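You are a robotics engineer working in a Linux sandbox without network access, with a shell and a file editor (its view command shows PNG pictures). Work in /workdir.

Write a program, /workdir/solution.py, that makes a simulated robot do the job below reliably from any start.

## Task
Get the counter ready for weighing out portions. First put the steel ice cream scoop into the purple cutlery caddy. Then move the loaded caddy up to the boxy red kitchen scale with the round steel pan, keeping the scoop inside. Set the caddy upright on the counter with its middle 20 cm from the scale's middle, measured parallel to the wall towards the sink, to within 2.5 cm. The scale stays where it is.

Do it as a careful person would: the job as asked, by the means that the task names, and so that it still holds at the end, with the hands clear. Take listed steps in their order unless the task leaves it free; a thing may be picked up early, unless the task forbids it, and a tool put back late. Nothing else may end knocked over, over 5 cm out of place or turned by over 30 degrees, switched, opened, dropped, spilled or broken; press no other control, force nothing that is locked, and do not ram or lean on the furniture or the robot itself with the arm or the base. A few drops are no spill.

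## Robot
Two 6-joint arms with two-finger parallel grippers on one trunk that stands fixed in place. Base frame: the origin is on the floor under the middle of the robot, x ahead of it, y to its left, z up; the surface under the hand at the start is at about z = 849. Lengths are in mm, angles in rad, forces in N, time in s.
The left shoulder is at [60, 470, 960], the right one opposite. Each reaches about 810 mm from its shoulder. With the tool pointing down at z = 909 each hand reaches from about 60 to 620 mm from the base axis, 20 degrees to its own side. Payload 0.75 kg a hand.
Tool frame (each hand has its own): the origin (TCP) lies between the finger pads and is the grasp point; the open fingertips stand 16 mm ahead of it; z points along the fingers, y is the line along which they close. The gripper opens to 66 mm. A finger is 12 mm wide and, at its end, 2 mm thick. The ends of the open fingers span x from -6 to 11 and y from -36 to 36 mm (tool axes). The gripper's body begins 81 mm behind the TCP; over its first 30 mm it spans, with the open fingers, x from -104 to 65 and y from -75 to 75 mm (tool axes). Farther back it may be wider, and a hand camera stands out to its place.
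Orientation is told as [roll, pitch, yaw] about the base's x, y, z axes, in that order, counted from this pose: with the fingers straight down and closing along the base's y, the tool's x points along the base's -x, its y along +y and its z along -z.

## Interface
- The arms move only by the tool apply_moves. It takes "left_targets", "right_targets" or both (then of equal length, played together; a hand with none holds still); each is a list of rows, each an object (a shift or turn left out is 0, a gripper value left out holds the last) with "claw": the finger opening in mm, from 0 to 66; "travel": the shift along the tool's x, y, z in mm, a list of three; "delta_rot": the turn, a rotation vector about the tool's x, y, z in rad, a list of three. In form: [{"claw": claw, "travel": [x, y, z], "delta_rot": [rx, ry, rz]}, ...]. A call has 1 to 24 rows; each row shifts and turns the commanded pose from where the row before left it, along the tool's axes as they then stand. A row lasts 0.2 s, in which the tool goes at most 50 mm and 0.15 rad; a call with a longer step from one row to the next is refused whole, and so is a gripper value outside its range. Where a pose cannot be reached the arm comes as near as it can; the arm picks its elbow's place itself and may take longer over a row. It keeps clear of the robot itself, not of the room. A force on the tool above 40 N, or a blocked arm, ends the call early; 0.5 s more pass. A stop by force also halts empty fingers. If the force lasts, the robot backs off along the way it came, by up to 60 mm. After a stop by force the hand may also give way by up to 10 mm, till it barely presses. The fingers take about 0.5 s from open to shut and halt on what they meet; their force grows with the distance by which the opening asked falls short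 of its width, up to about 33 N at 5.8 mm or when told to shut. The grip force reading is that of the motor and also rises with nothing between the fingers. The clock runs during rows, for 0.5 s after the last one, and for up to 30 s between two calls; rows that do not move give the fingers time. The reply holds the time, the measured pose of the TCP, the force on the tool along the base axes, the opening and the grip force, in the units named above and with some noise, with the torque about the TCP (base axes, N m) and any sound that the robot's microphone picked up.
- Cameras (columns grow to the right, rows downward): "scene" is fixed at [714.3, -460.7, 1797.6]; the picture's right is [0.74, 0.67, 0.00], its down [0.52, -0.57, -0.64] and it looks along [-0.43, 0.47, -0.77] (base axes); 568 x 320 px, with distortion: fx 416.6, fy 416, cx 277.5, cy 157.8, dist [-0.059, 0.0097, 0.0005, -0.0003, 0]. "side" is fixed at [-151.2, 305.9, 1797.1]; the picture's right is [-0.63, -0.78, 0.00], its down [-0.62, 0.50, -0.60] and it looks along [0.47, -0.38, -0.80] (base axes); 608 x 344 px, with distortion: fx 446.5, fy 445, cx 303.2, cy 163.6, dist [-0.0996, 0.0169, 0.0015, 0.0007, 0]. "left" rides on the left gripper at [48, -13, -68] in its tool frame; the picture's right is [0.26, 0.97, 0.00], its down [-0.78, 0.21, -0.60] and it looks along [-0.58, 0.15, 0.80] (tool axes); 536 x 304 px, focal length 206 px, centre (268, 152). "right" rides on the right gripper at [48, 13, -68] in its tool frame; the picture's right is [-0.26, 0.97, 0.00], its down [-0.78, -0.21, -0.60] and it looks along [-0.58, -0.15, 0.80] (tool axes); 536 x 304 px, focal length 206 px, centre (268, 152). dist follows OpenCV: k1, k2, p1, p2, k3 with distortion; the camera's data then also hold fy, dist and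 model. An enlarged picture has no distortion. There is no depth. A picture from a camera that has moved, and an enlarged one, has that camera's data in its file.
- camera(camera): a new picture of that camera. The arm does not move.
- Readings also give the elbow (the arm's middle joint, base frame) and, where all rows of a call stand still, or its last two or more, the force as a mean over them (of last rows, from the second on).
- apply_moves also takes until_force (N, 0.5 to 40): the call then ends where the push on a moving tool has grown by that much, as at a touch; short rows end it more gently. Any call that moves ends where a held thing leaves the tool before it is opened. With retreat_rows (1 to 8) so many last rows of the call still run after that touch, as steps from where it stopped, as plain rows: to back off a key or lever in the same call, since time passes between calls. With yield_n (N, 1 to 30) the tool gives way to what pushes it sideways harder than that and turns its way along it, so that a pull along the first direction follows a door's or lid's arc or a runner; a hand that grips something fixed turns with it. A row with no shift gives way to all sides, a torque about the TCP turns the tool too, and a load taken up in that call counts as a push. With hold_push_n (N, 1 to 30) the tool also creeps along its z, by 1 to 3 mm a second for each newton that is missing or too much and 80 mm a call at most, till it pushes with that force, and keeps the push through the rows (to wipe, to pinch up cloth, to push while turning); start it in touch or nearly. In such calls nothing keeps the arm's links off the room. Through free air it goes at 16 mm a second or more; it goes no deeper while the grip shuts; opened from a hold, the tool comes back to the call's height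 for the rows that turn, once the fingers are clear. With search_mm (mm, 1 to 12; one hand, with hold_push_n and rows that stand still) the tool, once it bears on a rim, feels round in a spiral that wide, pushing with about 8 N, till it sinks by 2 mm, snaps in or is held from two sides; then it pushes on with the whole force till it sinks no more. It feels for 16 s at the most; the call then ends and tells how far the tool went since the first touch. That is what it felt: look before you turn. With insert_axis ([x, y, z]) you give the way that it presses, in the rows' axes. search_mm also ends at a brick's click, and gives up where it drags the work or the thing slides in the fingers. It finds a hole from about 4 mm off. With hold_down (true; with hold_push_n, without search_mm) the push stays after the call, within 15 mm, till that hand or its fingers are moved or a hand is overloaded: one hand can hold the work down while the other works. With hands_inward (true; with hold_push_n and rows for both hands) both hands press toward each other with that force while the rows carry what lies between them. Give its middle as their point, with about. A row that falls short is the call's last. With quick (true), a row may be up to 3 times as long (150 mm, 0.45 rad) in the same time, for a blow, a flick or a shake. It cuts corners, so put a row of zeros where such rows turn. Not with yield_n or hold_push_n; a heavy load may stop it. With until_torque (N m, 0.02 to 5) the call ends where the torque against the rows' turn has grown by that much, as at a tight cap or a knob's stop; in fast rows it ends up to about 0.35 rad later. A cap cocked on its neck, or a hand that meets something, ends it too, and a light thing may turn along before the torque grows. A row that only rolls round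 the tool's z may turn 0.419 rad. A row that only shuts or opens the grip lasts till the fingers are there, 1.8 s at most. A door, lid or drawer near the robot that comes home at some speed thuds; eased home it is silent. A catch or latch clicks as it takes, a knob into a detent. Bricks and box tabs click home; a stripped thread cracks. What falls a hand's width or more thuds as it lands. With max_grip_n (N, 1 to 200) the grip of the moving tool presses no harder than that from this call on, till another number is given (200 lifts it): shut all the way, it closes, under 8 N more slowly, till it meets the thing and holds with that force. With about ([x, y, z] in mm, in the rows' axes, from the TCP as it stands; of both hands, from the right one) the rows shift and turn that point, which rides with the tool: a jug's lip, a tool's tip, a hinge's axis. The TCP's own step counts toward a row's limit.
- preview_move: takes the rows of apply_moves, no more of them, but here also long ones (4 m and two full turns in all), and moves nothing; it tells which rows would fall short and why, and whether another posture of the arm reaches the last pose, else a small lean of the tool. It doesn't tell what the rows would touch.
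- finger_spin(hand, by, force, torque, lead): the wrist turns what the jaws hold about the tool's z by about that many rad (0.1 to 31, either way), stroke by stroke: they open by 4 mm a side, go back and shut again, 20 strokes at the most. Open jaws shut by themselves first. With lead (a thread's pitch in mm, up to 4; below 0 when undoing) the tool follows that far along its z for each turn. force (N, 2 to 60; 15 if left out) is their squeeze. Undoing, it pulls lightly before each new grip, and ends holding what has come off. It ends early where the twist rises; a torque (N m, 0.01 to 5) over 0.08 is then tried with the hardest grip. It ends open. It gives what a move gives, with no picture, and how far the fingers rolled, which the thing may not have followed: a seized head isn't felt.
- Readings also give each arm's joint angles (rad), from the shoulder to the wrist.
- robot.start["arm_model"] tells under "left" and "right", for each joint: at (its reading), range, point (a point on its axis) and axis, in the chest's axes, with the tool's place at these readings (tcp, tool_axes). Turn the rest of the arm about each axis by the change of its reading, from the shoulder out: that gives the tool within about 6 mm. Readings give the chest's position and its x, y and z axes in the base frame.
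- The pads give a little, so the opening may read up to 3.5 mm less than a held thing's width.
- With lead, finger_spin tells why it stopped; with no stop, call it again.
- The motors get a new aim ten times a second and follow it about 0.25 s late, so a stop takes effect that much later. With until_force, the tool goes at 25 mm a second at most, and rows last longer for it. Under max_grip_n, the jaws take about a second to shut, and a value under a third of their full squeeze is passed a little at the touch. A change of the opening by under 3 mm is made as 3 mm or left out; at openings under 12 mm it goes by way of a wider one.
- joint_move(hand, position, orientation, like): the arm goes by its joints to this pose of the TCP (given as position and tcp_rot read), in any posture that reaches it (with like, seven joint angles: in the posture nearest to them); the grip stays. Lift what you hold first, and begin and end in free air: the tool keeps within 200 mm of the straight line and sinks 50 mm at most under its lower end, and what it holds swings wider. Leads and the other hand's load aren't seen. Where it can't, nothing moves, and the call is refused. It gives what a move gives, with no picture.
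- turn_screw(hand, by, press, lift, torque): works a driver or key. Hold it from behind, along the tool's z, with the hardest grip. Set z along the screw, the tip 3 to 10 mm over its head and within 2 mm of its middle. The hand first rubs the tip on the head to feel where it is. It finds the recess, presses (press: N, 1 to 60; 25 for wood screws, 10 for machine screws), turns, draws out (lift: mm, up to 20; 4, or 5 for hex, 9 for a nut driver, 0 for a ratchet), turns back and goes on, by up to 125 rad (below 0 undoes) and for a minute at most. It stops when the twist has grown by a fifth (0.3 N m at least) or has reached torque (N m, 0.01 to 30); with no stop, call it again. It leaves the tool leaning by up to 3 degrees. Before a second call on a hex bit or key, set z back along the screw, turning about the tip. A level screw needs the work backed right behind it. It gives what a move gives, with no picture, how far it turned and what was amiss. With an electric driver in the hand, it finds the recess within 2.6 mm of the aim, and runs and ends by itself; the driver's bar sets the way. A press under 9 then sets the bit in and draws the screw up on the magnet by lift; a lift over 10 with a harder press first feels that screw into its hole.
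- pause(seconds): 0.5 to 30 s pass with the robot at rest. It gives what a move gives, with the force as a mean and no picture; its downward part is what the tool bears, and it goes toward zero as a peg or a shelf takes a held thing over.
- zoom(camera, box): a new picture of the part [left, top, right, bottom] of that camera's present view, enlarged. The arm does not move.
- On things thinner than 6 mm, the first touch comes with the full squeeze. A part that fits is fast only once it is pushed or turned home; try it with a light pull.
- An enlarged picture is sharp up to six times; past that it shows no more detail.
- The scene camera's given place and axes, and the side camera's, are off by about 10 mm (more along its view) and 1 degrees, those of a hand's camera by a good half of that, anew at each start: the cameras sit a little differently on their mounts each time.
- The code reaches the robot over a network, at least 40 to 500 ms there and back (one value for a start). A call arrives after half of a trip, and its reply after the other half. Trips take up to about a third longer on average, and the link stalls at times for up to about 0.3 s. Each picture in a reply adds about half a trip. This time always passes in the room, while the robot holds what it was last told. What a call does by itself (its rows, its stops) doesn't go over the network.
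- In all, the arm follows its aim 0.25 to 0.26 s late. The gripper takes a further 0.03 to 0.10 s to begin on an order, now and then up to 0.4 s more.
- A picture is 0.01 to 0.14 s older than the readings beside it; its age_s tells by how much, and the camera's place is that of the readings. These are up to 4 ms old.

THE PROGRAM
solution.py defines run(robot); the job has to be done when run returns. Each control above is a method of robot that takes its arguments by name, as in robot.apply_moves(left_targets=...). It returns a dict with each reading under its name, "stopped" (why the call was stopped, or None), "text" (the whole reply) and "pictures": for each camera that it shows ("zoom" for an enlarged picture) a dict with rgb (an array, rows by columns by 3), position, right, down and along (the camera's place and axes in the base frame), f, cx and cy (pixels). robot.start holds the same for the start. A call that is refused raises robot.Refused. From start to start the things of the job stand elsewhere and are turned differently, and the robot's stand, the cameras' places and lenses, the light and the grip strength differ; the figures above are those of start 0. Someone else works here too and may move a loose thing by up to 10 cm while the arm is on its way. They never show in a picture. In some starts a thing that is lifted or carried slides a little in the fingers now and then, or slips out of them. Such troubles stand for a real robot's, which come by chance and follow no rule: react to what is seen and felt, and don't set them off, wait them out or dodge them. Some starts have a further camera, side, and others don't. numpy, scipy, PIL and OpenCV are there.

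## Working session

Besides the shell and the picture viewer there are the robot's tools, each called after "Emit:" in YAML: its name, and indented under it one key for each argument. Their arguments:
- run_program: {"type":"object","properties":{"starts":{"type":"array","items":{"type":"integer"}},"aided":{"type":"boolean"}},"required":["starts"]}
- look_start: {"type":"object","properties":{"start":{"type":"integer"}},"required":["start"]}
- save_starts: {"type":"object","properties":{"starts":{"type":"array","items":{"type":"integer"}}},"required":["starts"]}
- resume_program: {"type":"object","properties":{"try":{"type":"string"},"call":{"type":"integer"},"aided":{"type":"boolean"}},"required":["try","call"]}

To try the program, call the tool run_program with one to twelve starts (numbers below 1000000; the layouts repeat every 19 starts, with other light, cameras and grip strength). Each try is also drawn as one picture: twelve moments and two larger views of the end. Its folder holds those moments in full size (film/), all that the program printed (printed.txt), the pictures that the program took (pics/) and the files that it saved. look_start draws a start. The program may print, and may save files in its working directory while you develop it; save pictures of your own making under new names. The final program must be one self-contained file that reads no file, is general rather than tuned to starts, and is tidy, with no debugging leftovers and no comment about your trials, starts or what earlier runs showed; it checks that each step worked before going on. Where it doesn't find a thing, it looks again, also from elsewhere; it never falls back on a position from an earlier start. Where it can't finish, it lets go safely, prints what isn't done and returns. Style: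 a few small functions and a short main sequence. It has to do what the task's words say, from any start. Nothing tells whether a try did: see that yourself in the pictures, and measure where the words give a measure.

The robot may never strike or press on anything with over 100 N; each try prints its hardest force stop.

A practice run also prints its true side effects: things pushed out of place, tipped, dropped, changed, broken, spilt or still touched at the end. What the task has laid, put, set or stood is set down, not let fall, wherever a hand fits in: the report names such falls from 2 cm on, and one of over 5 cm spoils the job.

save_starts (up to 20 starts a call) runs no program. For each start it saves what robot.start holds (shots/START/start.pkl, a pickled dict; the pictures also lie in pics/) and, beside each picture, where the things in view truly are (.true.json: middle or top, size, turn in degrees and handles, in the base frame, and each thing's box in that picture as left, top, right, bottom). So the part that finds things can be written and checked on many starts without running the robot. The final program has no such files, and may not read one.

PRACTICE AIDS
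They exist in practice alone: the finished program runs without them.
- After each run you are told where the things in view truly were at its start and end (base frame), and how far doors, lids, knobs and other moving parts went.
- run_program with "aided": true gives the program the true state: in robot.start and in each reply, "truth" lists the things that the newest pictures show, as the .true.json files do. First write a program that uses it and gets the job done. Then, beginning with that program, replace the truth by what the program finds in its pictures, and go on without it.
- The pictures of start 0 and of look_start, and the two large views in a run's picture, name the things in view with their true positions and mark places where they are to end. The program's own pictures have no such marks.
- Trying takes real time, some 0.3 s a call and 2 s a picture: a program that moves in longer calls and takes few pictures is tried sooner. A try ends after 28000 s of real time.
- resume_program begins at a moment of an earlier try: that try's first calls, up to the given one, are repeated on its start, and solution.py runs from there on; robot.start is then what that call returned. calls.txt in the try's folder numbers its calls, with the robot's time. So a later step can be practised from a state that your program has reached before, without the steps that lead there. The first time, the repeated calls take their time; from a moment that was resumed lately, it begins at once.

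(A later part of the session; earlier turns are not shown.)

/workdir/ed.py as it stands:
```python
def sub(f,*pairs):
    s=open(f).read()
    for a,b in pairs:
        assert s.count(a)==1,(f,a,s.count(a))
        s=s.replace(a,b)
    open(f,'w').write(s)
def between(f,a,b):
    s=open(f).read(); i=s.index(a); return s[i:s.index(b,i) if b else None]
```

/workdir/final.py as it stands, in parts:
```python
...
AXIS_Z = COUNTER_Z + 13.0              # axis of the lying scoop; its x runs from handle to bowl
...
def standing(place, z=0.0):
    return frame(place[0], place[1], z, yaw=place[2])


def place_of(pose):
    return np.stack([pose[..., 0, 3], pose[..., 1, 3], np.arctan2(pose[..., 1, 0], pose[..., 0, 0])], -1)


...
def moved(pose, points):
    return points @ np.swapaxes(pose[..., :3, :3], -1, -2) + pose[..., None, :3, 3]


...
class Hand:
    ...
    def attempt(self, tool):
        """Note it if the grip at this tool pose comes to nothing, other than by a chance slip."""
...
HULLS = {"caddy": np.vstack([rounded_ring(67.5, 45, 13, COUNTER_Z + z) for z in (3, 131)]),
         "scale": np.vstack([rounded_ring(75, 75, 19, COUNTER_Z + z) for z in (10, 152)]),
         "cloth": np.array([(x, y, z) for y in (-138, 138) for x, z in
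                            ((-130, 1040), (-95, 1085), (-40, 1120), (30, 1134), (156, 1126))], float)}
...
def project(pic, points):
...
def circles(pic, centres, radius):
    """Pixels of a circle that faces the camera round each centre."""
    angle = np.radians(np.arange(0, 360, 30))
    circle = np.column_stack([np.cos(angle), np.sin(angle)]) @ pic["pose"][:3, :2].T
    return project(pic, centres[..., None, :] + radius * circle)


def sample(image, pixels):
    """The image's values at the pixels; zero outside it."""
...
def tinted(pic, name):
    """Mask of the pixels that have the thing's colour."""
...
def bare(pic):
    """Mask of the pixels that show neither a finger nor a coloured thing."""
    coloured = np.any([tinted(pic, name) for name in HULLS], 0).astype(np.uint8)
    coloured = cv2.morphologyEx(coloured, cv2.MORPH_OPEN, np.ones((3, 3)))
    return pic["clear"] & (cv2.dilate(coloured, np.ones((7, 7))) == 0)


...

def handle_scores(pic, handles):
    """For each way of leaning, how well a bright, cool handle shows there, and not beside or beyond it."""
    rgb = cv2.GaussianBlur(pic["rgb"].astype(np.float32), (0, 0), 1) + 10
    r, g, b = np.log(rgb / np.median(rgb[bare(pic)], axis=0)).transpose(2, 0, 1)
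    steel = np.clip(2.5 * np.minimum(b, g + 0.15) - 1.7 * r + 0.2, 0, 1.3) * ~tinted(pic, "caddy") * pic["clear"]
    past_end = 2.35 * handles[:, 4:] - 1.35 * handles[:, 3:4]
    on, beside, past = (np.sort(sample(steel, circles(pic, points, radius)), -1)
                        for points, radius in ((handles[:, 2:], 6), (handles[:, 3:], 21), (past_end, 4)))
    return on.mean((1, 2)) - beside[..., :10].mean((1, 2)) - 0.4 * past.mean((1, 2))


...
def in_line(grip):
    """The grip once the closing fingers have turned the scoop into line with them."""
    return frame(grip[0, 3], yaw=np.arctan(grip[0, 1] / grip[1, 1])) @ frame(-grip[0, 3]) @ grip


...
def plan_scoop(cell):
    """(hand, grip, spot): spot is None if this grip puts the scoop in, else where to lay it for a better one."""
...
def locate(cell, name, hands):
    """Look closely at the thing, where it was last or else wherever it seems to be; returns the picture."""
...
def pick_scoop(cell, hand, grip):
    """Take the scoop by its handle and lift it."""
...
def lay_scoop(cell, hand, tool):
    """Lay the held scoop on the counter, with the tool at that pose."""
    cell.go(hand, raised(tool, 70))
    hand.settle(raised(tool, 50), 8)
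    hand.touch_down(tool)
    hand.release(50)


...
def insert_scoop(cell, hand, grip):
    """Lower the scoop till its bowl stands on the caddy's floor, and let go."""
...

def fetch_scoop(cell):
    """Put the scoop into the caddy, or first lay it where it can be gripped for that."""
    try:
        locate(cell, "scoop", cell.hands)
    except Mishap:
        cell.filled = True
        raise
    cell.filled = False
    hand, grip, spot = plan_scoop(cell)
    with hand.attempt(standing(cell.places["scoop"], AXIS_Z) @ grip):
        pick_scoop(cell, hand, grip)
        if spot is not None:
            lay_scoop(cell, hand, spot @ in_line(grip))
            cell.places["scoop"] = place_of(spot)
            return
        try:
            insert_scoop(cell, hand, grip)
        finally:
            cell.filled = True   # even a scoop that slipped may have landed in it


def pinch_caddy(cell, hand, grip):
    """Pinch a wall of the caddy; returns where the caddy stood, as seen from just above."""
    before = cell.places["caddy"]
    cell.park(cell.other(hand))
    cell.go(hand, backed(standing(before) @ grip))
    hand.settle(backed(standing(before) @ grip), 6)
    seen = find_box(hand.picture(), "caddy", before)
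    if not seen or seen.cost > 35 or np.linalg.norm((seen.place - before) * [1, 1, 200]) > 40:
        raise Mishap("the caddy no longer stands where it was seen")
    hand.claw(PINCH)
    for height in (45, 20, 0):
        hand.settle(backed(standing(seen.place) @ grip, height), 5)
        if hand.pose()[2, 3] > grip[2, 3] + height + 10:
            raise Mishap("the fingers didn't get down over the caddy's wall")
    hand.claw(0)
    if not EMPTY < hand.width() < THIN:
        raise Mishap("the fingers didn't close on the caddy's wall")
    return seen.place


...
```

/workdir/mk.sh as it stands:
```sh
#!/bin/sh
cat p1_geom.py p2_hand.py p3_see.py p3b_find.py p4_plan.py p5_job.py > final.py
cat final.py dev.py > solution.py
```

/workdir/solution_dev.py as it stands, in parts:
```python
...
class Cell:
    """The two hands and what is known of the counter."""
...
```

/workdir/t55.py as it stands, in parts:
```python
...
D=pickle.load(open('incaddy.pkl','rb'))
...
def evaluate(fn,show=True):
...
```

View /workdir/v/a.png

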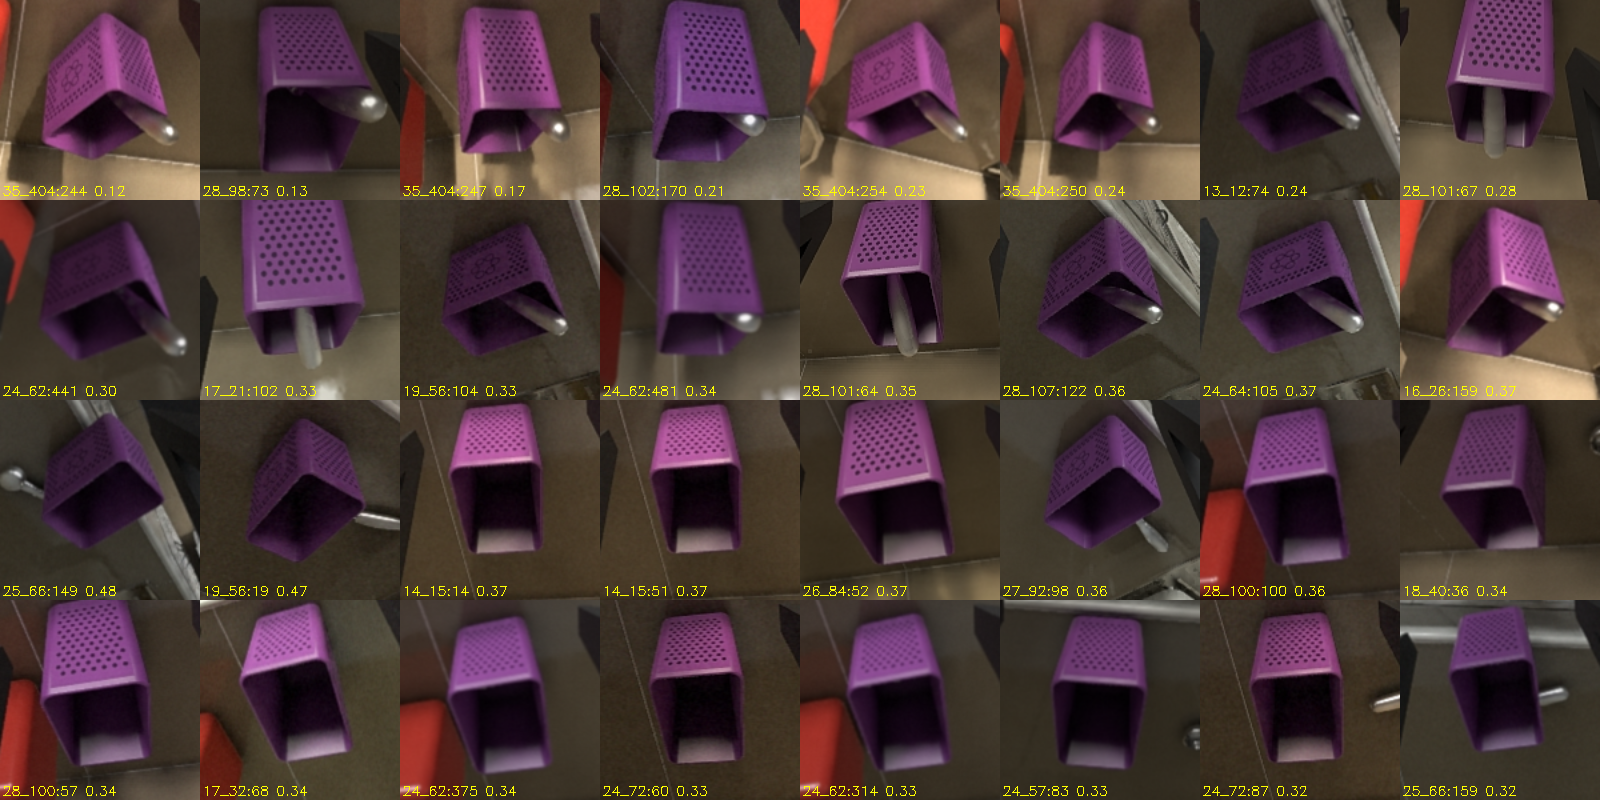

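```bash
cd /workdir && cat > t56.py <<'E'
from t55 import *
from scipy.optimize import minimize
def feats(pic,place):
    handles=moved(standing(place),H)
    rgb = cv2.GaussianBlur(pic["rgb"].astype(np.float32), (0, 0), 1) + 10
    r, g, b = np.log(rgb / np.median(rgb[bare(pic)], axis=0)).transpose(2, 0, 1)
    grey=np.clip(1.3-((r+b)/2-g)/0.1,0,1)*pic['clear']
    old = np.clip(2.5 * np.minimum(b, g + 0.15) - 1.7 * r + 0.2, 0, 1.3) * ~tinted(pic, "caddy") * pic["clear"]
    sil=np.zeros(g.shape,np.uint8); cv2.fillConvexPoly(sil,cv2.convexHull(np.int32(project(pic,moved(standing(place),HULLS['caddy'])))),1); sil=cv2.erode(sil,np.ones((5,5)))
    cover=sil*grey*np.clip(2*g+1.4,0,1)
    glint=np.clip(cv2.morphologyEx(g,cv2.MORPH_TOPHAT,np.ones((9,9))),0,1)*grey
    spot=np.clip(g-cv2.dilate(g,RING),0,1)*grey
    past_end = 2.35 * handles[:, 4:] - 1.35 * handles[:, 3:4]
    C=[circles(pic,p,rad) for p,rad in((handles[:,2:],6),(handles[:,3:],21),(past_end,4))]
    def three(m):
        on,be,pa=(np.sort(sample(m,c),-1) for c in C); return on.mean((1,2))-be[...,:10].mean((1,2))-0.4*pa.mean((1,2))
    tip=project(pic,handles[:,4])
    return np.stack([three(old),three(old*grey),three(cover),three(np.maximum(old*grey,cover)),sample(cv2.dilate(glint,np.ones((9,9))),tip),sample(cv2.dilate(spot,np.ones((9,9))),tip)])
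RING=np.zeros((13,13),np.uint8); cv2.circle(RING,(6,6),6,1,1)
F={}
for o in D: F[id(o['pic'])]=feats(o['pic'],o['place'])
for w in([1,0,0,0,0,0],[0,1,0,0,0,0],[0,0,1,0,0,0],[0,0,0,1,0,0],[0,0,0,0,1,0],[0,0,0,0,0,1],[0,1,0,0,.4,0],[0,1,0,0,0,.5],[0,0,0,1,.4,0],[0,0,0,1,0,.5],[0,0,0,1,0,1]):
    print(w); evaluate(lambda pic,place:np.array(w)@F[id(pic)],w[3]>0); print('  404',[round(float(o['s'].max()),2) for o in D[-6:]])
E
time python3 t56.py
```

```text
[1, 0, 0, 0, 0, 0]
single pos [0.12 0.23 0.42 0.6  0.77] neg [0.09 0.2  0.32 0.37 0.48]
pairs pos 212 [0.22 0.42 0.51 0.6  0.71] neg 81 [0.09 0.17 0.32 0.35 0.37] tip err [ 7. 12. 16. 35.]
  404 [0.76, 0.44, 0.12, 0.17, 0.24, 0.23]
[0, 1, 0, 0, 0, 0]
single pos [0.03 0.13 0.33 0.51 0.65] neg [0.02 0.05 0.15 0.25 0.47]
pairs pos 212 [0.12 0.35 0.39 0.49 0.59] neg 81 [0.02 0.05 0.14 0.19 0.22] tip err [ 8. 12. 18. 31.]
  404 [0.67, 0.35, 0.03, 0.12, 0.13, 0.12]
[0, 0, 1, 0, 0, 0]
single pos [0.   0.   0.12 0.42 0.56] neg [0.   0.   0.14 0.23 0.45]
pairs pos 212 [0.02 0.09 0.2  0.41 0.52] neg 81 [0.   0.02 0.16 0.23 0.26] tip err [ 7. 13. 29. 31.]
  404 [0.52, 0.01, 0.0, 0.0, 0.0, 0.04]
[0, 0, 0, 1, 0, 0]
single pos [0.03 0.13 0.36 0.54 0.69] neg [0.03 0.06 0.15 0.32 0.47]
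pairs pos 212 [0.12 0.35 0.43 0.53 0.63] neg 81 [0.03 0.07 0.15 0.23 0.26] tip err [ 7. 12. 18. 30.]
[(0.12, 4, ('035_start404', 2)), (0.32, 2, ('025_start66', 7)), (0.35, 3, ('028_start98', 2)), (0.38, 2, ('016_start24', 4)), (0.4, 2, ('014_start18', 4)), (0.4, 2, ('018_start41', 2))]
[(0.26, 2, '014_start15'), (0.22, 2, '026_start80'), (0.22, 2, '019_start56'), (0.18, 4, '027_start92'), (0.15, 4, '025_start66'), (0.14, 2, '018_start38')]
  404 [0.74, 0.35, 0.03, 0.12, 0.13, 0.12]
[0, 0, 0, 0, 1, 0]
single pos [0.08 0.25 0.34 0.59 0.74] neg [0.19 0.32 0.83 0.98 1.  ]
pairs pos 212 [0.23 0.29 0.35 0.56 0.73] neg 81 [0.23 0.38 0.77 0.95 0.97] tip err [11. 31. 86. 94.]
  404 [0.82, 0.99, 0.85, 0.95, 0.99, 0.78]
[0, 0, 0, 0, 0, 1]
single pos [0.   0.01 0.03 0.12 0.4 ] neg [0.04 0.08 0.33 0.58 0.63]
pairs pos 212 [0.01 0.02 0.03 0.11 0.42] neg 81 [0.05 0.09 0.26 0.37 0.53] tip err [ 12.  63. 126. 131.]
  404 [0.46, 0.74, 0.66, 0.75, 0.77, 0.54]
[0, 1, 0, 0, 0.4, 0]
single pos [0.04 0.43 0.54 0.74 0.87] neg [0.09 0.16 0.4  0.56 0.83]
pairs pos 212 [0.46 0.49 0.6  0.71 0.8 ] neg 81 [0.11 0.17 0.35 0.45 0.59] tip err [ 6. 12. 17. 31.]
  404 [0.94, 0.73, 0.37, 0.48, 0.53, 0.43]
[0, 1, 0, 0, 0, 0.5]
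single pos [0.03 0.35 0.48 0.63 0.75] neg [0.04 0.07 0.22 0.41 0.47]
pairs pos 212 [0.35 0.45 0.51 0.61 0.7 ] neg 81 [0.04 0.07 0.18 0.24 0.34] tip err [ 6. 12. 17. 30.]
  404 [0.84, 0.7, 0.36, 0.26, 0.52, 0.39]
[0, 0, 0, 1, 0.4, 0]
single pos [0.04 0.43 0.57 0.77 0.9 ] neg [0.09 0.17 0.41 0.56 0.83]
pairs pos 212 [0.48 0.5  0.64 0.74 0.82] neg 81 [0.13 0.18 0.35 0.45 0.59] tip err [ 6. 12. 18. 31.]
[(0.48, 2, ('025_start66', 7)), (0.48, 4, ('035_start404', 2)), (0.49, 3, ('017_start21', 3)), (0.55, 2, ('028_start100', 5)), (0.58, 2, ('027_start92', 6)), (0.6, 2, ('024_start62', 9))]
[(0.59, 2, '019_start56'), (0.42, 4, '027_start92'), (0.4, 2, '018_start38'), (0.35, 4, '025_start75'), (0.35, 3, '027_start83'), (0.31, 2, '014_start15')]
  404 [0.99, 0.73, 0.37, 0.48, 0.53, 0.42]
[0, 0, 0, 1, 0, 0.5]
single pos [0.03 0.36 0.5  0.66 0.79] neg [0.04 0.09 0.25 0.43 0.47]
pairs pos 212 [0.36 0.45 0.52 0.64 0.72] neg 81 [0.05 0.09 0.22 0.28 0.34] tip err [ 6. 12. 17. 30.]
[(0.36, 2, ('025_start66', 7)), (0.44, 3, ('017_start21', 3)), (0.45, 4, ('035_start404', 2)), (0.47, 2, ('019_start38', 3)), (0.48, 2, ('026_start66', 4)), (0.48, 2, ('027_start92', 6))]
[(0.34, 2, '019_start56'), (0.27, 2, '014_start15'), (0.22, 4, '026_start66'), (0.22, 4, '025_start75'), (0.22, 2, '026_start80'), (0.19, 4, '027_start92')]
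  404 [0.89, 0.7, 0.36, 0.26, 0.52, 0.38]
[0, 0, 0, 1, 0, 1]
single pos [0.03 0.42 0.6  0.78 0.91] neg [0.06 0.11 0.41 0.61 0.76]
pairs pos 212 [0.39 0.47 0.58 0.75 0.88] neg 81 [0.07 0.13 0.29 0.43 0.46] tip err [ 6. 12. 18. 30.]
[(0.39, 2, ('025_start66', 7)), (0.47, 2, ('019_start38', 3)), (0.47, 3, ('017_start21', 3)), (0.48, 2, ('026_start66', 4)), (0.5, 2, ('027_start92', 6)), (0.52, 2, ('024_start62', 9))]
[(0.46, 2, '019_start56'), (0.42, 2, '018_start38'), (0.38, 4, '025_start75'), (0.36, 4, '026_start66'), (0.29, 3, '026_start86'), (0.27, 2, '027_start95')]
  404 [1.12, 1.08, 0.69, 0.63, 0.9, 0.66]
real	0m22.690s
user	0m17.778s
sys	0m5.060s
```

```bash
cd /workdir && cp final.py old/final_d.py && python3 - <<'E'
from ed import sub,between
sub('p3b_find.py' if 'def handle_scores' in open('p3b_find.py').read() else 'p3_see.py',
('''    """For each way of leaning, how well a bright, cool handle shows there, and not beside or beyond it."""
''','''    """For each way of leaning, how well a bright, cool handle shows there and not beside or beyond it,
    and how its end glints."""
'''),
('''    steel = np.clip(2.5 * np.minimum(b, g + 0.15) - 1.7 * r + 0.2, 0, 1.3) * ~tinted(pic, "caddy") * pic["clear"]
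''','''    grey = np.clip(1.3 - 10 * ((r + b) / 2 - g), 0, 1) * pic["clear"]   # the caddy's own sheen is pinkish
    steel = np.clip(2.5 * np.minimum(b, g + 0.15) - 1.7 * r + 0.2, 0, 1.3) * ~tinted(pic, "caddy") * grey
    ring = cv2.circle(np.zeros((13, 13), np.uint8), (6, 6), 6, 1)
    glint = cv2.dilate(np.clip(g - cv2.dilate(g, ring), 0, 1) * grey, np.ones((9, 9)))
'''),
('''    return on.mean((1, 2)) - beside[..., :10].mean((1, 2)) - 0.4 * past.mean((1, 2))
''','''    shaft = on.mean((1, 2)) - beside[..., :10].mean((1, 2)) - 0.4 * past.mean((1, 2))
    return shaft + 0.55 * sample(glint, project(pic, handles[:, 4]))
'''))
sub('p5_job.py',
(between('p5_job.py','def fetch_scoop','def pinch_caddy'),'''def fetch_scoop(cell):
    """Put the scoop into the caddy, or first lay it where it can be gripped for that."""
    look_inside = True   # if it isn't on the counter
    try:
        locate(cell, "scoop", cell.hands)
        look_inside, cell.filled = cell.filled, False
        hand, grip, spot = plan_scoop(cell)
        with hand.attempt(standing(cell.places["scoop"], AXIS_Z) @ grip):
            pick_scoop(cell, hand, grip)
            if spot is None:
                look_inside = True   # even a scoop that slips may land in the caddy
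                insert_scoop(cell, hand, grip)
            else:
                lay_scoop(cell, hand, spot @ in_line(grip))
                cell.places["scoop"] = place_of(spot)
    finally:
        cell.filled = look_inside


'''))
E
./mk.sh; cp solution.py solution_dev.py; cp final.py solution.py; awk 'length>120' final.py; python3 t55.py; cp v/a.png v/b.png; python3 - <<'E'
import cv2,numpy as np
ims=[]
for r in('030_start200','032_start214','035_start407','035_start404','035_start406','035_start410'):
    im=cv2.imread(f'runs/{r}/film.png')[618:980,640:]; cv2.putText(im,r,(5,350),0,0.6,(0,255,255),1); ims.append(im)
cv2.imwrite('v/a.png',np.vstack([np.hstack(ims[i:i+2]) for i in(0,2,4)]))
E
```

```text
1170
single pos [0.03 0.36 0.49 0.64 0.76] neg [0.04 0.07 0.24 0.43 0.48]
pairs pos 212 [0.36 0.48 0.52 0.63 0.72] neg 81 [0.04 0.08 0.19 0.26 0.35] tip err [ 6. 12. 17. 30.]
[(0.36, 2, ('025_start66', 7)), (0.42, 3, ('017_start21', 3)), (0.48, 2, ('025_start73', 3)), (0.48, 2, ('026_start66', 4)), (0.48, 2, ('027_start92', 6)), (0.48, 4, ('035_start404', 2))]
[(0.35, 2, '019_start56'), (0.24, 4, '025_start75'), (0.23, 4, '026_start66'), (0.2, 4, '027_start92'), (0.19, 4, '028_start107'), (0.19, 2, '013_start12')]
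[np.float32(0.86), np.float32(0.74), np.float32(0.39), np.float32(0.3), np.float32(0.55), np.float32(0.42)]
```

View /workdir/v/a.png

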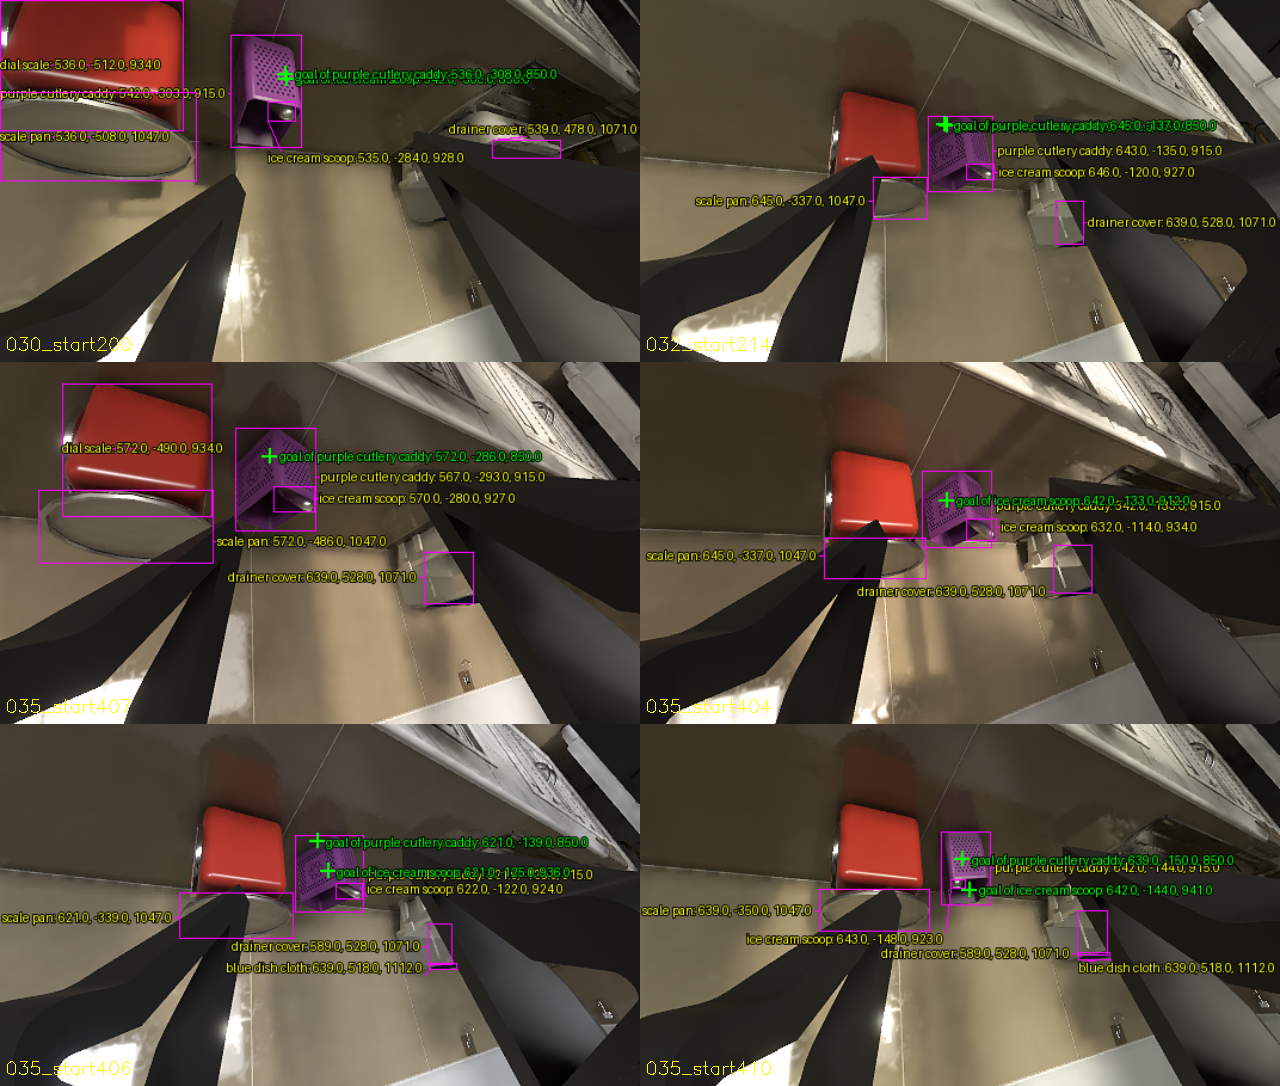

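```bash
cd /workdir && sed -n 200,208p runs/035_start404/calls.txt | tr '\n' ';'; cp solution_dev.py solution.py; cat >> solution.py <<'E'

_init=Cell.__init__
def _preset(c,rb):
    _init(c,rb); c.edge=362.0; c.filled=True
    c.places=dict(caddy=np.array([642.,-133,-0.4]),scale=np.array([645.,-337,0]),cloth=np.array([689.,518,0]))
Cell.__init__=_preset
E
```

```text
200 325.9 s apply_moves;201 327.4 s apply_moves;202 328.9 s apply_moves;203 330.7 s apply_moves;204 332.1 s apply_moves;205 333.1 s joint_move;206 335.5 s apply_moves;207 335.9 s camera;208 337.4 s joint_move;
```

Emit:
resume_program:
  try: "035_start404"
  call: 204

```text
start 404: the program ran to its end; ended at 358 s after 22 calls; force stops 0; side effects: none; picture: runs/036_start404/film.png
truly, at the start (base frame, mm): ice cream scoop middle [481.0, 103.0, 862.0], turned 134.0 degrees; purple cutlery caddy middle [533.0, -169.0, 915.0], turned 0.0 degrees; tiled counter top [640.0, -550.0, 850.0], turned 0.0 degrees; drainer cover middle [639.0, 528.0, 1071.0], turned to -0.0 degrees (shut 0.0, open 112.0); scale pan middle [645.0, -337.0, 1047.0], slid to -0.0 (shut -2.0, open 16.0); blue dish cloth middle [689.0, 518.0, 1112.0], its own corners [[559.0, 378.0, 1038.0], [845.0, 378.0, 1127.0], [845.0, 655.0, 1125.0], [560.0, 654.0, 1042.0]], 86% lying open; dial scale middle [645.0, -341.0, 934.0], turned 0.0 degrees
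truly, at the end (base frame, mm): ice cream scoop middle [632.0, -114.0, 934.0], turned -52.0 degrees; purple cutlery caddy middle [642.0, -133.0, 915.0], turned -24.0 degrees; tiled counter top [640.0, -550.0, 850.0], turned 0.0 degrees; scale pan middle [645.0, -337.0, 1047.0], slid to -0.0 (shut -2.0, open 16.0); drainer cover middle [639.0, 528.0, 1071.0], turned to -0.0 degrees (shut 0.0, open 112.0)
truly, parts that move: drainer cover turns from 0 (shut) to 112 (open) degrees: -0 at the start, -0 to -0 on the way, -0 at the end; scale pan slides from -2 (shut) to 16 (open) mm: -0 at the start, -0 to -0 on the way, -0 at the end
```

```bash
cd /workdir && cp final.py solution.py && cut -c1-150 runs/036_start404/log.txt | head -30
```

```text
5 look caddy right caddy ([642,-129,-23],'sh0.97 c10')
5 look caddy right caddy ([642,-129,-23],'sh0.97 c10')
5 look caddy right handle 0.38 [597,-75,1011]
8 scoop_is_in_caddy right caddy ([635,-129,-25],'sh0.98 c10')
8 scoop_is_in_caddy right handle 0.32 [601,-71,992]
11 scoop_is_in_caddy right caddy ([633,-125,-25],'sh0.97 c17')
11 scoop_is_in_caddy right handle 0.54 [586,-68,1005]
11 in caddy True [-67,20,1013] 
14 way_to_goal right pair [2,-1] c21 
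17 way_to_goal right pair [2,-1] c22 
19 PRINT Done: the scoop is in the caddy,and the caddy stands by the scale.
```

```bash
cd /workdir && cmp final.py solution.py && echo clean file in place; grep -cE "pickle|truth|_preset" solution.py
```

```text
clean file in place
0
```

Emit:
run_program:
  starts: [513,514,515,516,517,518,519,520,521,522]

```text
start 513: the program ran to its end; ended at 410 s after 246 calls; force stops 1, the hardest at 40 N; side effects: none; picture: runs/037_start513/film.png
truly, at the start (base frame, mm): ice cream scoop middle [374.0, 267.0, 862.0], turned 11.0 degrees; purple cutlery caddy middle [336.0, 29.0, 915.0], turned 0.0 degrees; tiled counter top [540.0, -500.0, 850.0], turned 0.0 degrees; scale pan middle [420.0, -384.0, 1047.0], slid to -0.0 (shut -2.0, open 16.0); scale needle middle [420.0, -469.0, 950.0], turned to 0.0 degrees (shut 0.0, open 350.0); dial scale middle [420.0, -388.0, 934.0], turned 0.0 degrees
truly, at the end (base frame, mm): ice cream scoop middle [432.0, -179.0, 923.0], turned 158.0 degrees; purple cutlery caddy middle [429.0, -181.0, 915.0], turned -49.0 degrees; tiled counter top [540.0, -500.0, 850.0], turned 0.0 degrees; scale pan middle [420.0, -384.0, 1047.0], slid to -0.0 (shut -2.0, open 16.0); scale needle middle [420.0, -469.0, 950.0], turned to 0.0 degrees (shut 0.0, open 350.0); dial scale middle [420.0, -388.0, 934.0], turned 0.0 degrees; drainer cover middle [539.0, 578.0, 1071.0], turned to -0.0 degrees (shut 0.0, open 112.0); blue dish cloth middle [589.0, 568.0, 1112.0], its own corners [[459.0, 428.0, 1038.0], [745.0, 428.0, 1127.0], [745.0, 705.0, 1125.0], [460.0, 704.0, 1042.0]], 86% lying open
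truly, parts that move: scale pan slides from -2 (shut) to 16 (open) mm: -0 at the start, -0 to -0 on the way, -0 at the end; scale needle turns from 0 (shut) to 350 (open) degrees: 0 at the start, 0 to 0 on the way, 0 at the end; drainer cover turns from 0 (shut) to 112 (open) degrees: -0 at the start, -0 to -0 on the way, -0 at the end
Trying again: stopped in row 1 (left hand): the force on the tool passed its limit at 40 N (the readings are from after the stop); the commanded pose is now the measured one
Trying again: stopped in row 6 (left hand): the held thing left the tool; the commanded pose is now the measured one
Done: the scoop is in the caddy, and the caddy stands by the scale.

start 514: the program ran to its end; ended at 325 s after 205 calls; force stops 0; side effects: none; picture: runs/037_start514/film.png
truly, at the start (base frame, mm): ice cream scoop middle [494.0, 235.0, 862.0], turned -148.0 degrees; purple cutlery caddy middle [525.0, -41.0, 915.0], turned 0.0 degrees; tiled counter top [540.0, -500.0, 850.0], turned 0.0 degrees; drainer cover middle [539.0, 578.0, 1071.0], turned to -0.0 degrees (shut 0.0, open 112.0); blue dish cloth middle [589.0, 568.0, 1112.0], its own corners [[459.0, 428.0, 1038.0], [745.0, 428.0, 1127.0], [745.0, 705.0, 1125.0], [460.0, 704.0, 1042.0]], 86% lying open; scale pan middle [467.0, -425.0, 1047.0], slid to -0.0 (shut -2.0, open 16.0); dial scale middle [467.0, -429.0, 934.0], turned 0.0 degrees
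truly, at the end (base frame, mm): ice cream scoop middle [480.0, -217.0, 926.0], turned -57.0 degrees; purple cutlery caddy middle [474.0, -226.0, 915.0], turned -40.0 degrees; tiled counter top [540.0, -500.0, 850.0], turned 0.0 degrees; scale pan middle [467.0, -425.0, 1047.0], slid to -0.0 (shut -2.0, open 16.0); dial scale middle [467.0, -429.0, 934.0], turned 0.0 degrees; drainer cover middle [539.0, 578.0, 1071.0], turned to -0.0 degrees (shut 0.0, open 112.0); blue dish cloth middle [589.0, 568.0, 1112.0], its own corners [[459.0, 428.0, 1038.0], [745.0, 428.0, 1127.0], [745.0, 705.0, 1125.0], [460.0, 704.0, 1042.0]], 86% lying open
truly, parts that move: drainer cover turns from 0 (shut) to 112 (open) degrees: -0 at the start, -0 to -0 on the way, -0 at the end; scale pan slides from -2 (shut) to 16 (open) mm: -0 at the start, -0 to -0 on the way, -0 at the end; scale needle turns from 0 (shut) to 350 (open) degrees: 0 at the start, 0 to 0 on the way, 0 at the end
Trying again: stopped in row 7 (left hand): the held thing left the tool; the commanded pose is now the measured one
Done: the scoop is in the caddy, and the caddy stands by the scale.

start 515: the program ran to its end; ended at 337 s after 212 calls; force stops 0; side effects: none; picture: runs/037_start515/film.png
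truly, at the start (base frame, mm): ice cream scoop middle [566.0, 213.0, 862.0], turned -79.0 degrees; purple cutlery caddy middle [555.0, -14.0, 915.0], turned 0.0 degrees
truly, at the end (base frame, mm): ice cream scoop middle [576.0, -380.0, 925.0], turned -71.0 degrees; purple cutlery caddy middle [575.0, -382.0, 915.0], turned -43.0 degrees; drainer cover middle [589.0, 528.0, 1071.0], turned to -0.0 degrees (shut 0.0, open 112.0); scale pan middle [572.0, -577.0, 1047.0], slid to -0.0 (shut -2.0, open 16.0); blue dish cloth middle [639.0, 518.0, 1112.0], its own corners [[509.0, 378.0, 1038.0], [795.0, 378.0, 1127.0], [795.0, 655.0, 1125.0], [510.0, 654.0, 1042.0]], 86% lying open
truly, parts that move: scale pan slides from -2 (shut) to 16 (open) mm: -0 at the start, -0 to -0 on the way, -0 at the end; drainer cover turns from 0 (shut) to 112 (open) degrees: -0 at the start, -0 to -0 on the way, -0 at the end; hot water pot lid turns from 0 (shut) to 80 (open) degrees: -0 at the start, -0 to -0 on the way, -0 at the end; hot water pump plate slides from 0 (shut) to 22 (open) mm: -0 at the start, -0 to -0 on the way, -0 at the end; scale needle turns from 0 (shut) to 350 (open) degrees: 0 at the start, 0 to 0 on the way, 0 at the end
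Trying again: the scoop no longer lies where it was seen
Trying again: stopped in row 6 (left hand): the held thing left the tool; the commanded pose is now the measured one
Done: the scoop is in the caddy, and the caddy stands by the scale.

start 516: the program ran to its end; ended at 198 s after 127 calls; force stops 0; side effects: none; picture: runs/037_start516/film.png
truly, at the start (base frame, mm): ice cream scoop middle [307.0, 122.0, 862.0], turned 117.0 degrees; purple cutlery caddy middle [556.0, -76.0, 915.0], turned 0.0 degrees; drainer cover middle [539.0, 478.0, 1071.0], turned to -0.0 degrees (shut 0.0, open 112.0); blue dish cloth middle [589.0, 468.0, 1112.0], its own corners [[459.0, 328.0, 1038.0], [745.0, 328.0, 1127.0], [745.0, 605.0, 1125.0], [460.0, 604.0, 1042.0]], 86% lying open; scale pan middle [517.0, -414.0, 1047.0], slid to -0.0 (shut -2.0, open 16.0); covered dish drainer middle [638.0, 478.0, 990.0], turned 0.0 degrees; dial scale middle [517.0, -418.0, 934.0], turned 0.0 degrees
truly, at the end (base frame, mm): ice cream scoop middle [514.0, -204.0, 925.0], turned -20.0 degrees; purple cutlery caddy middle [517.0, -212.0, 915.0], turned 3.0 degrees; tiled counter top [540.0, -600.0, 850.0], turned 0.0 degrees; scale pan middle [517.0, -414.0, 1047.0], slid to -0.0 (shut -2.0, open 16.0); drainer cover middle [539.0, 478.0, 1071.0], turned to -0.0 degrees (shut 0.0, open 112.0); blue dish cloth middle [589.0, 468.0, 1112.0], its own corners [[459.0, 328.0, 1038.0], [745.0, 328.0, 1127.0], [745.0, 605.0, 1125.0], [460.0, 604.0, 1042.0]], 86% lying open; dial scale middle [517.0, -418.0, 934.0], turned 0.0 degrees
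truly, parts that move: drainer cover turns from 0 (shut) to 112 (open) degrees: -0 at the start, -0 to -0 on the way, -0 at the end; scale pan slides from -2 (shut) to 16 (open) mm: -0 at the start, -0 to -0 on the way, -0 at the end; scale needle turns from 0 (shut) to 350 (open) degrees: 0 at the start, 0 to 0 on the way, 0 at the end
Done: the scoop is in the caddy, and the caddy stands by the scale.

start 517: the program ran to its end; ended at 407 s after 249 calls; force stops 0; side effects: none; picture: runs/037_start517/film.png
truly, at the start (base frame, mm): ice cream scoop middle [619.0, 123.0, 862.0], turned 145.0 degrees; purple cutlery caddy middle [598.0, -142.0, 915.0], turned 0.0 degrees; tiled counter top [640.0, -600.0, 850.0], turned 0.0 degrees; drainer cover middle [639.0, 478.0, 1071.0], turned to -0.0 degrees (shut 0.0, open 112.0); blue dish cloth middle [689.0, 468.0, 1112.0], its own corners [[559.0, 328.0, 1038.0], [845.0, 328.0, 1127.0], [845.0, 605.0, 1125.0], [560.0, 604.0, 1042.0]], 86% lying open; scale pan middle [542.0, -442.0, 1047.0], slid to -0.0 (shut -2.0, open 16.0)
truly, at the end (base frame, mm): ice cream scoop middle [538.0, -238.0, 925.0], turned -19.0 degrees; purple cutlery caddy middle [539.0, -245.0, 915.0], turned 4.0 degrees; tiled counter top [640.0, -600.0, 850.0], turned 0.0 degrees; scale pan middle [542.0, -442.0, 1047.0], slid to -0.0 (shut -2.0, open 16.0); dial scale middle [542.0, -446.0, 934.0], turned 0.0 degrees; drainer cover middle [639.0, 478.0, 1071.0], turned to -0.0 degrees (shut 0.0, open 112.0)
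truly, parts that move: drainer cover turns from 0 (shut) to 112 (open) degrees: -0 at the start, -0 to -0 on the way, -0 at the end; scale pan slides from -2 (shut) to 16 (open) mm: -0 at the start, -0 to -0 on the way, -0 at the end; scale needle turns from 0 (shut) to 350 (open) degrees: 0 at the start, 0 to 0 on the way, 0 at the end
Trying again: stopped in row 7 (left hand): the held thing left the tool; the commanded pose is now the measured one
Trying again: stopped in row 7 (right hand): the held thing left the tool; the commanded pose is now the measured one
Trying again: stopped in row 6 (right hand): the held thing left the tool; the commanded pose is now the measured one
Done: the scoop is in the caddy, and the caddy stands by the scale.

start 518: the program ran to its end; ended at 265 s after 161 calls; force stops 0; side effects: none; picture: runs/037_start518/film.png
truly, at the start (base frame, mm): ice cream scoop middle [481.0, 103.0, 862.0], turned 134.0 degrees; purple cutlery caddy middle [533.0, -169.0, 915.0], turned 0.0 degrees; scale pan middle [645.0, -337.0, 1047.0], slid to -0.0 (shut -2.0, open 16.0); dial scale middle [645.0, -341.0, 934.0], turned 0.0 degrees
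truly, at the end (base frame, mm): ice cream scoop middle [660.0, -123.0, 924.0], turned -41.0 degrees; purple cutlery caddy middle [659.0, -127.0, 915.0], turned -16.0 degrees; tiled counter top [640.0, -550.0, 850.0], turned 0.0 degrees; scale pan middle [645.0, -337.0, 1047.0], slid to -0.0 (shut -2.0, open 16.0); drainer cover middle [639.0, 528.0, 1071.0], turned to -0.0 degrees (shut 0.0, open 112.0)
truly, parts that move: scale pan slides from -2 (shut) to 16 (open) mm: -0 at the start, -0 to -0 on the way, -0 at the end; drainer cover turns from 0 (shut) to 112 (open) degrees: -0 at the start, -0 to -0 on the way, -0 at the end; scale needle turns from 0 (shut) to 350 (open) degrees: 0 at the start, 0 to 0 on the way, 0 at the end
Done: the scoop is in the caddy, and the caddy stands by the scale.

start 519: the program ran to its end; ended at 329 s after 176 calls; force stops 0; side effects: none; picture: runs/037_start519/film.png
truly, at the start (base frame, mm): ice cream scoop middle [413.0, 169.0, 862.0], turned 83.0 degrees; purple cutlery caddy middle [552.0, 62.0, 915.0], turned 0.0 degrees; tiled counter top [590.0, -550.0, 850.0], turned 0.0 degrees; scale pan middle [471.0, -333.0, 1047.0], slid to -0.0 (shut -2.0, open 16.0); dial scale middle [471.0, -337.0, 934.0], turned 0.0 degrees
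truly, at the end (base frame, mm): ice cream scoop middle [472.0, -130.0, 924.0], turned -67.0 degrees; purple cutlery caddy middle [471.0, -132.0, 915.0], turned -38.0 degrees; tiled counter top [590.0, -550.0, 850.0], turned 0.0 degrees; scale pan middle [471.0, -333.0, 1047.0], slid to -0.0 (shut -2.0, open 16.0); dial scale middle [471.0, -337.0, 934.0], turned 0.0 degrees; drainer cover middle [589.0, 528.0, 1071.0], turned to -0.0 degrees (shut 0.0, open 112.0); blue dish cloth middle [639.0, 518.0, 1112.0], its own corners [[509.0, 378.0, 1038.0], [795.0, 378.0, 1127.0], [795.0, 655.0, 1125.0], [510.0, 654.0, 1042.0]], 86% lying open
truly, parts that move: scale pan slides from -2 (shut) to 16 (open) mm: -0 at the start, -0 to -0 on the way, -0 at the end; drainer cover turns from 0 (shut) to 112 (open) degrees: -0 at the start, -0 to -0 on the way, -0 at the end; scale needle turns from 0 (shut) to 350 (open) degrees: 0 at the start, 0 to 0 on the way, 0 at the end
Done: the scoop is in the caddy, and the caddy stands by the scale.

start 520: the program ran to its end; ended at 343 s after 193 calls; force stops 0; side effects: none; picture: runs/037_start520/film.png
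truly, at the start (base frame, mm): ice cream scoop middle [481.0, 211.0, 862.0], turned 112.0 degrees; purple cutlery caddy middle [428.0, -43.0, 915.0], turned 0.0 degrees; scale pan middle [621.0, -339.0, 1047.0], slid to -0.0 (shut -2.0, open 16.0)
truly, at the end (base frame, mm): ice cream scoop middle [612.0, -128.0, 924.0], turned -49.0 degrees; purple cutlery caddy middle [611.0, -130.0, 915.0], turned -21.0 degrees; tiled counter top [590.0, -550.0, 850.0], turned 0.0 degrees; drainer cover middle [589.0, 528.0, 1071.0], turned to -0.0 degrees (shut 0.0, open 112.0); scale pan middle [621.0, -339.0, 1047.0], slid to -0.0 (shut -2.0, open 16.0); blue dish cloth middle [639.0, 518.0, 1112.0], its own corners [[509.0, 378.0, 1038.0], [795.0, 378.0, 1127.0], [795.0, 655.0, 1125.0], [510.0, 654.0, 1042.0]], 86% lying open
truly, parts that move: scale pan slides from -2 (shut) to 16 (open) mm: -0 at the start, -0 to -0 on the way, -0 at the end; drainer cover turns from 0 (shut) to 112 (open) degrees: -0 at the start, -0 to -0 on the way, -0 at the end
Trying again: the fingers didn't close on the scoop's handle
Trying again: the scoop can't be brought to the caddy from where it lies
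Done: the scoop is in the caddy, and the caddy stands by the scale.

start 521: the program ran to its end; ended at 266 s after 154 calls; force stops 0; side effects: none; picture: runs/037_start521/film.png
truly, at the start (base frame, mm): ice cream scoop middle [575.0, 197.0, 862.0], turned -117.0 degrees; purple cutlery caddy middle [551.0, -187.0, 915.0], turned 0.0 degrees; drainer cover middle [639.0, 528.0, 1071.0], turned to -0.0 degrees (shut 0.0, open 112.0); blue dish cloth middle [689.0, 518.0, 1112.0], its own corners [[559.0, 378.0, 1038.0], [845.0, 378.0, 1127.0], [845.0, 655.0, 1125.0], [560.0, 654.0, 1042.0]], 86% lying open; scale pan middle [572.0, -486.0, 1047.0], slid to -0.0 (shut -2.0, open 16.0)
truly, at the end (base frame, mm): ice cream scoop middle [568.0, -276.0, 926.0], turned -22.0 degrees; purple cutlery caddy middle [569.0, -285.0, 915.0], turned 1.0 degrees; scale pan middle [572.0, -486.0, 1047.0], slid to -0.0 (shut -2.0, open 16.0); dial scale middle [572.0, -490.0, 934.0], turned 0.0 degrees; drainer cover middle [639.0, 528.0, 1071.0], turned to -0.0 degrees (shut 0.0, open 112.0)
truly, parts that move: drainer cover turns from 0 (shut) to 112 (open) degrees: -0 at the start, -0 to -0 on the way, -0 at the end; scale pan slides from -2 (shut) to 16 (open) mm: -0 at the start, -0 to -0 on the way, -0 at the end
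Done: the scoop is in the caddy, and the caddy stands by the scale.

start 522: the program ran to its end; ended at 186 s after 127 calls; force stops 0; side effects: none; picture: runs/037_start522/film.png
truly, at the start (base frame, mm): ice cream scoop middle [399.0, 144.0, 862.0], turned -11.0 degrees; purple cutlery caddy middle [309.0, -53.0, 915.0], turned 0.0 degrees; drainer cover middle [539.0, 528.0, 1071.0], turned to -0.0 degrees (shut 0.0, open 112.0); blue dish cloth middle [589.0, 518.0, 1112.0], its own corners [[459.0, 378.0, 1038.0], [745.0, 378.0, 1127.0], [745.0, 655.0, 1125.0], [460.0, 654.0, 1042.0]], 86% lying open; scale pan middle [491.0, -520.0, 1047.0], slid to -0.0 (shut -2.0, open 16.0); dial scale middle [491.0, -524.0, 934.0], turned 0.0 degrees; covered dish drainer middle [638.0, 528.0, 990.0], turned 0.0 degrees
truly, at the end (base frame, mm): ice cream scoop middle [492.0, -313.0, 925.0], turned -151.0 degrees; purple cutlery caddy middle [490.0, -318.0, 915.0], turned 3.0 degrees; scale pan middle [491.0, -520.0, 1047.0], slid to -0.0 (shut -2.0, open 16.0); drainer cover middle [539.0, 528.0, 1071.0], turned to -0.0 degrees (shut 0.0, open 112.0); blue dish cloth middle [589.0, 518.0, 1112.0], its own corners [[459.0, 378.0, 1038.0], [745.0, 378.0, 1127.0], [745.0, 655.0, 1125.0], [460.0, 654.0, 1042.0]], 86% lying open; dial scale middle [491.0, -524.0, 934.0], turned 0.0 degrees
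truly, parts that move: drainer cover turns from 0 (shut) to 112 (open) degrees: -0 at the start, -0 to -0 on the way, -0 at the end; scale pan slides from -2 (shut) to 16 (open) mm: -0 at the start, -0 to -0 on the way, -0 at the end
Done: the scoop is in the caddy, and the caddy stands by the scale.
```

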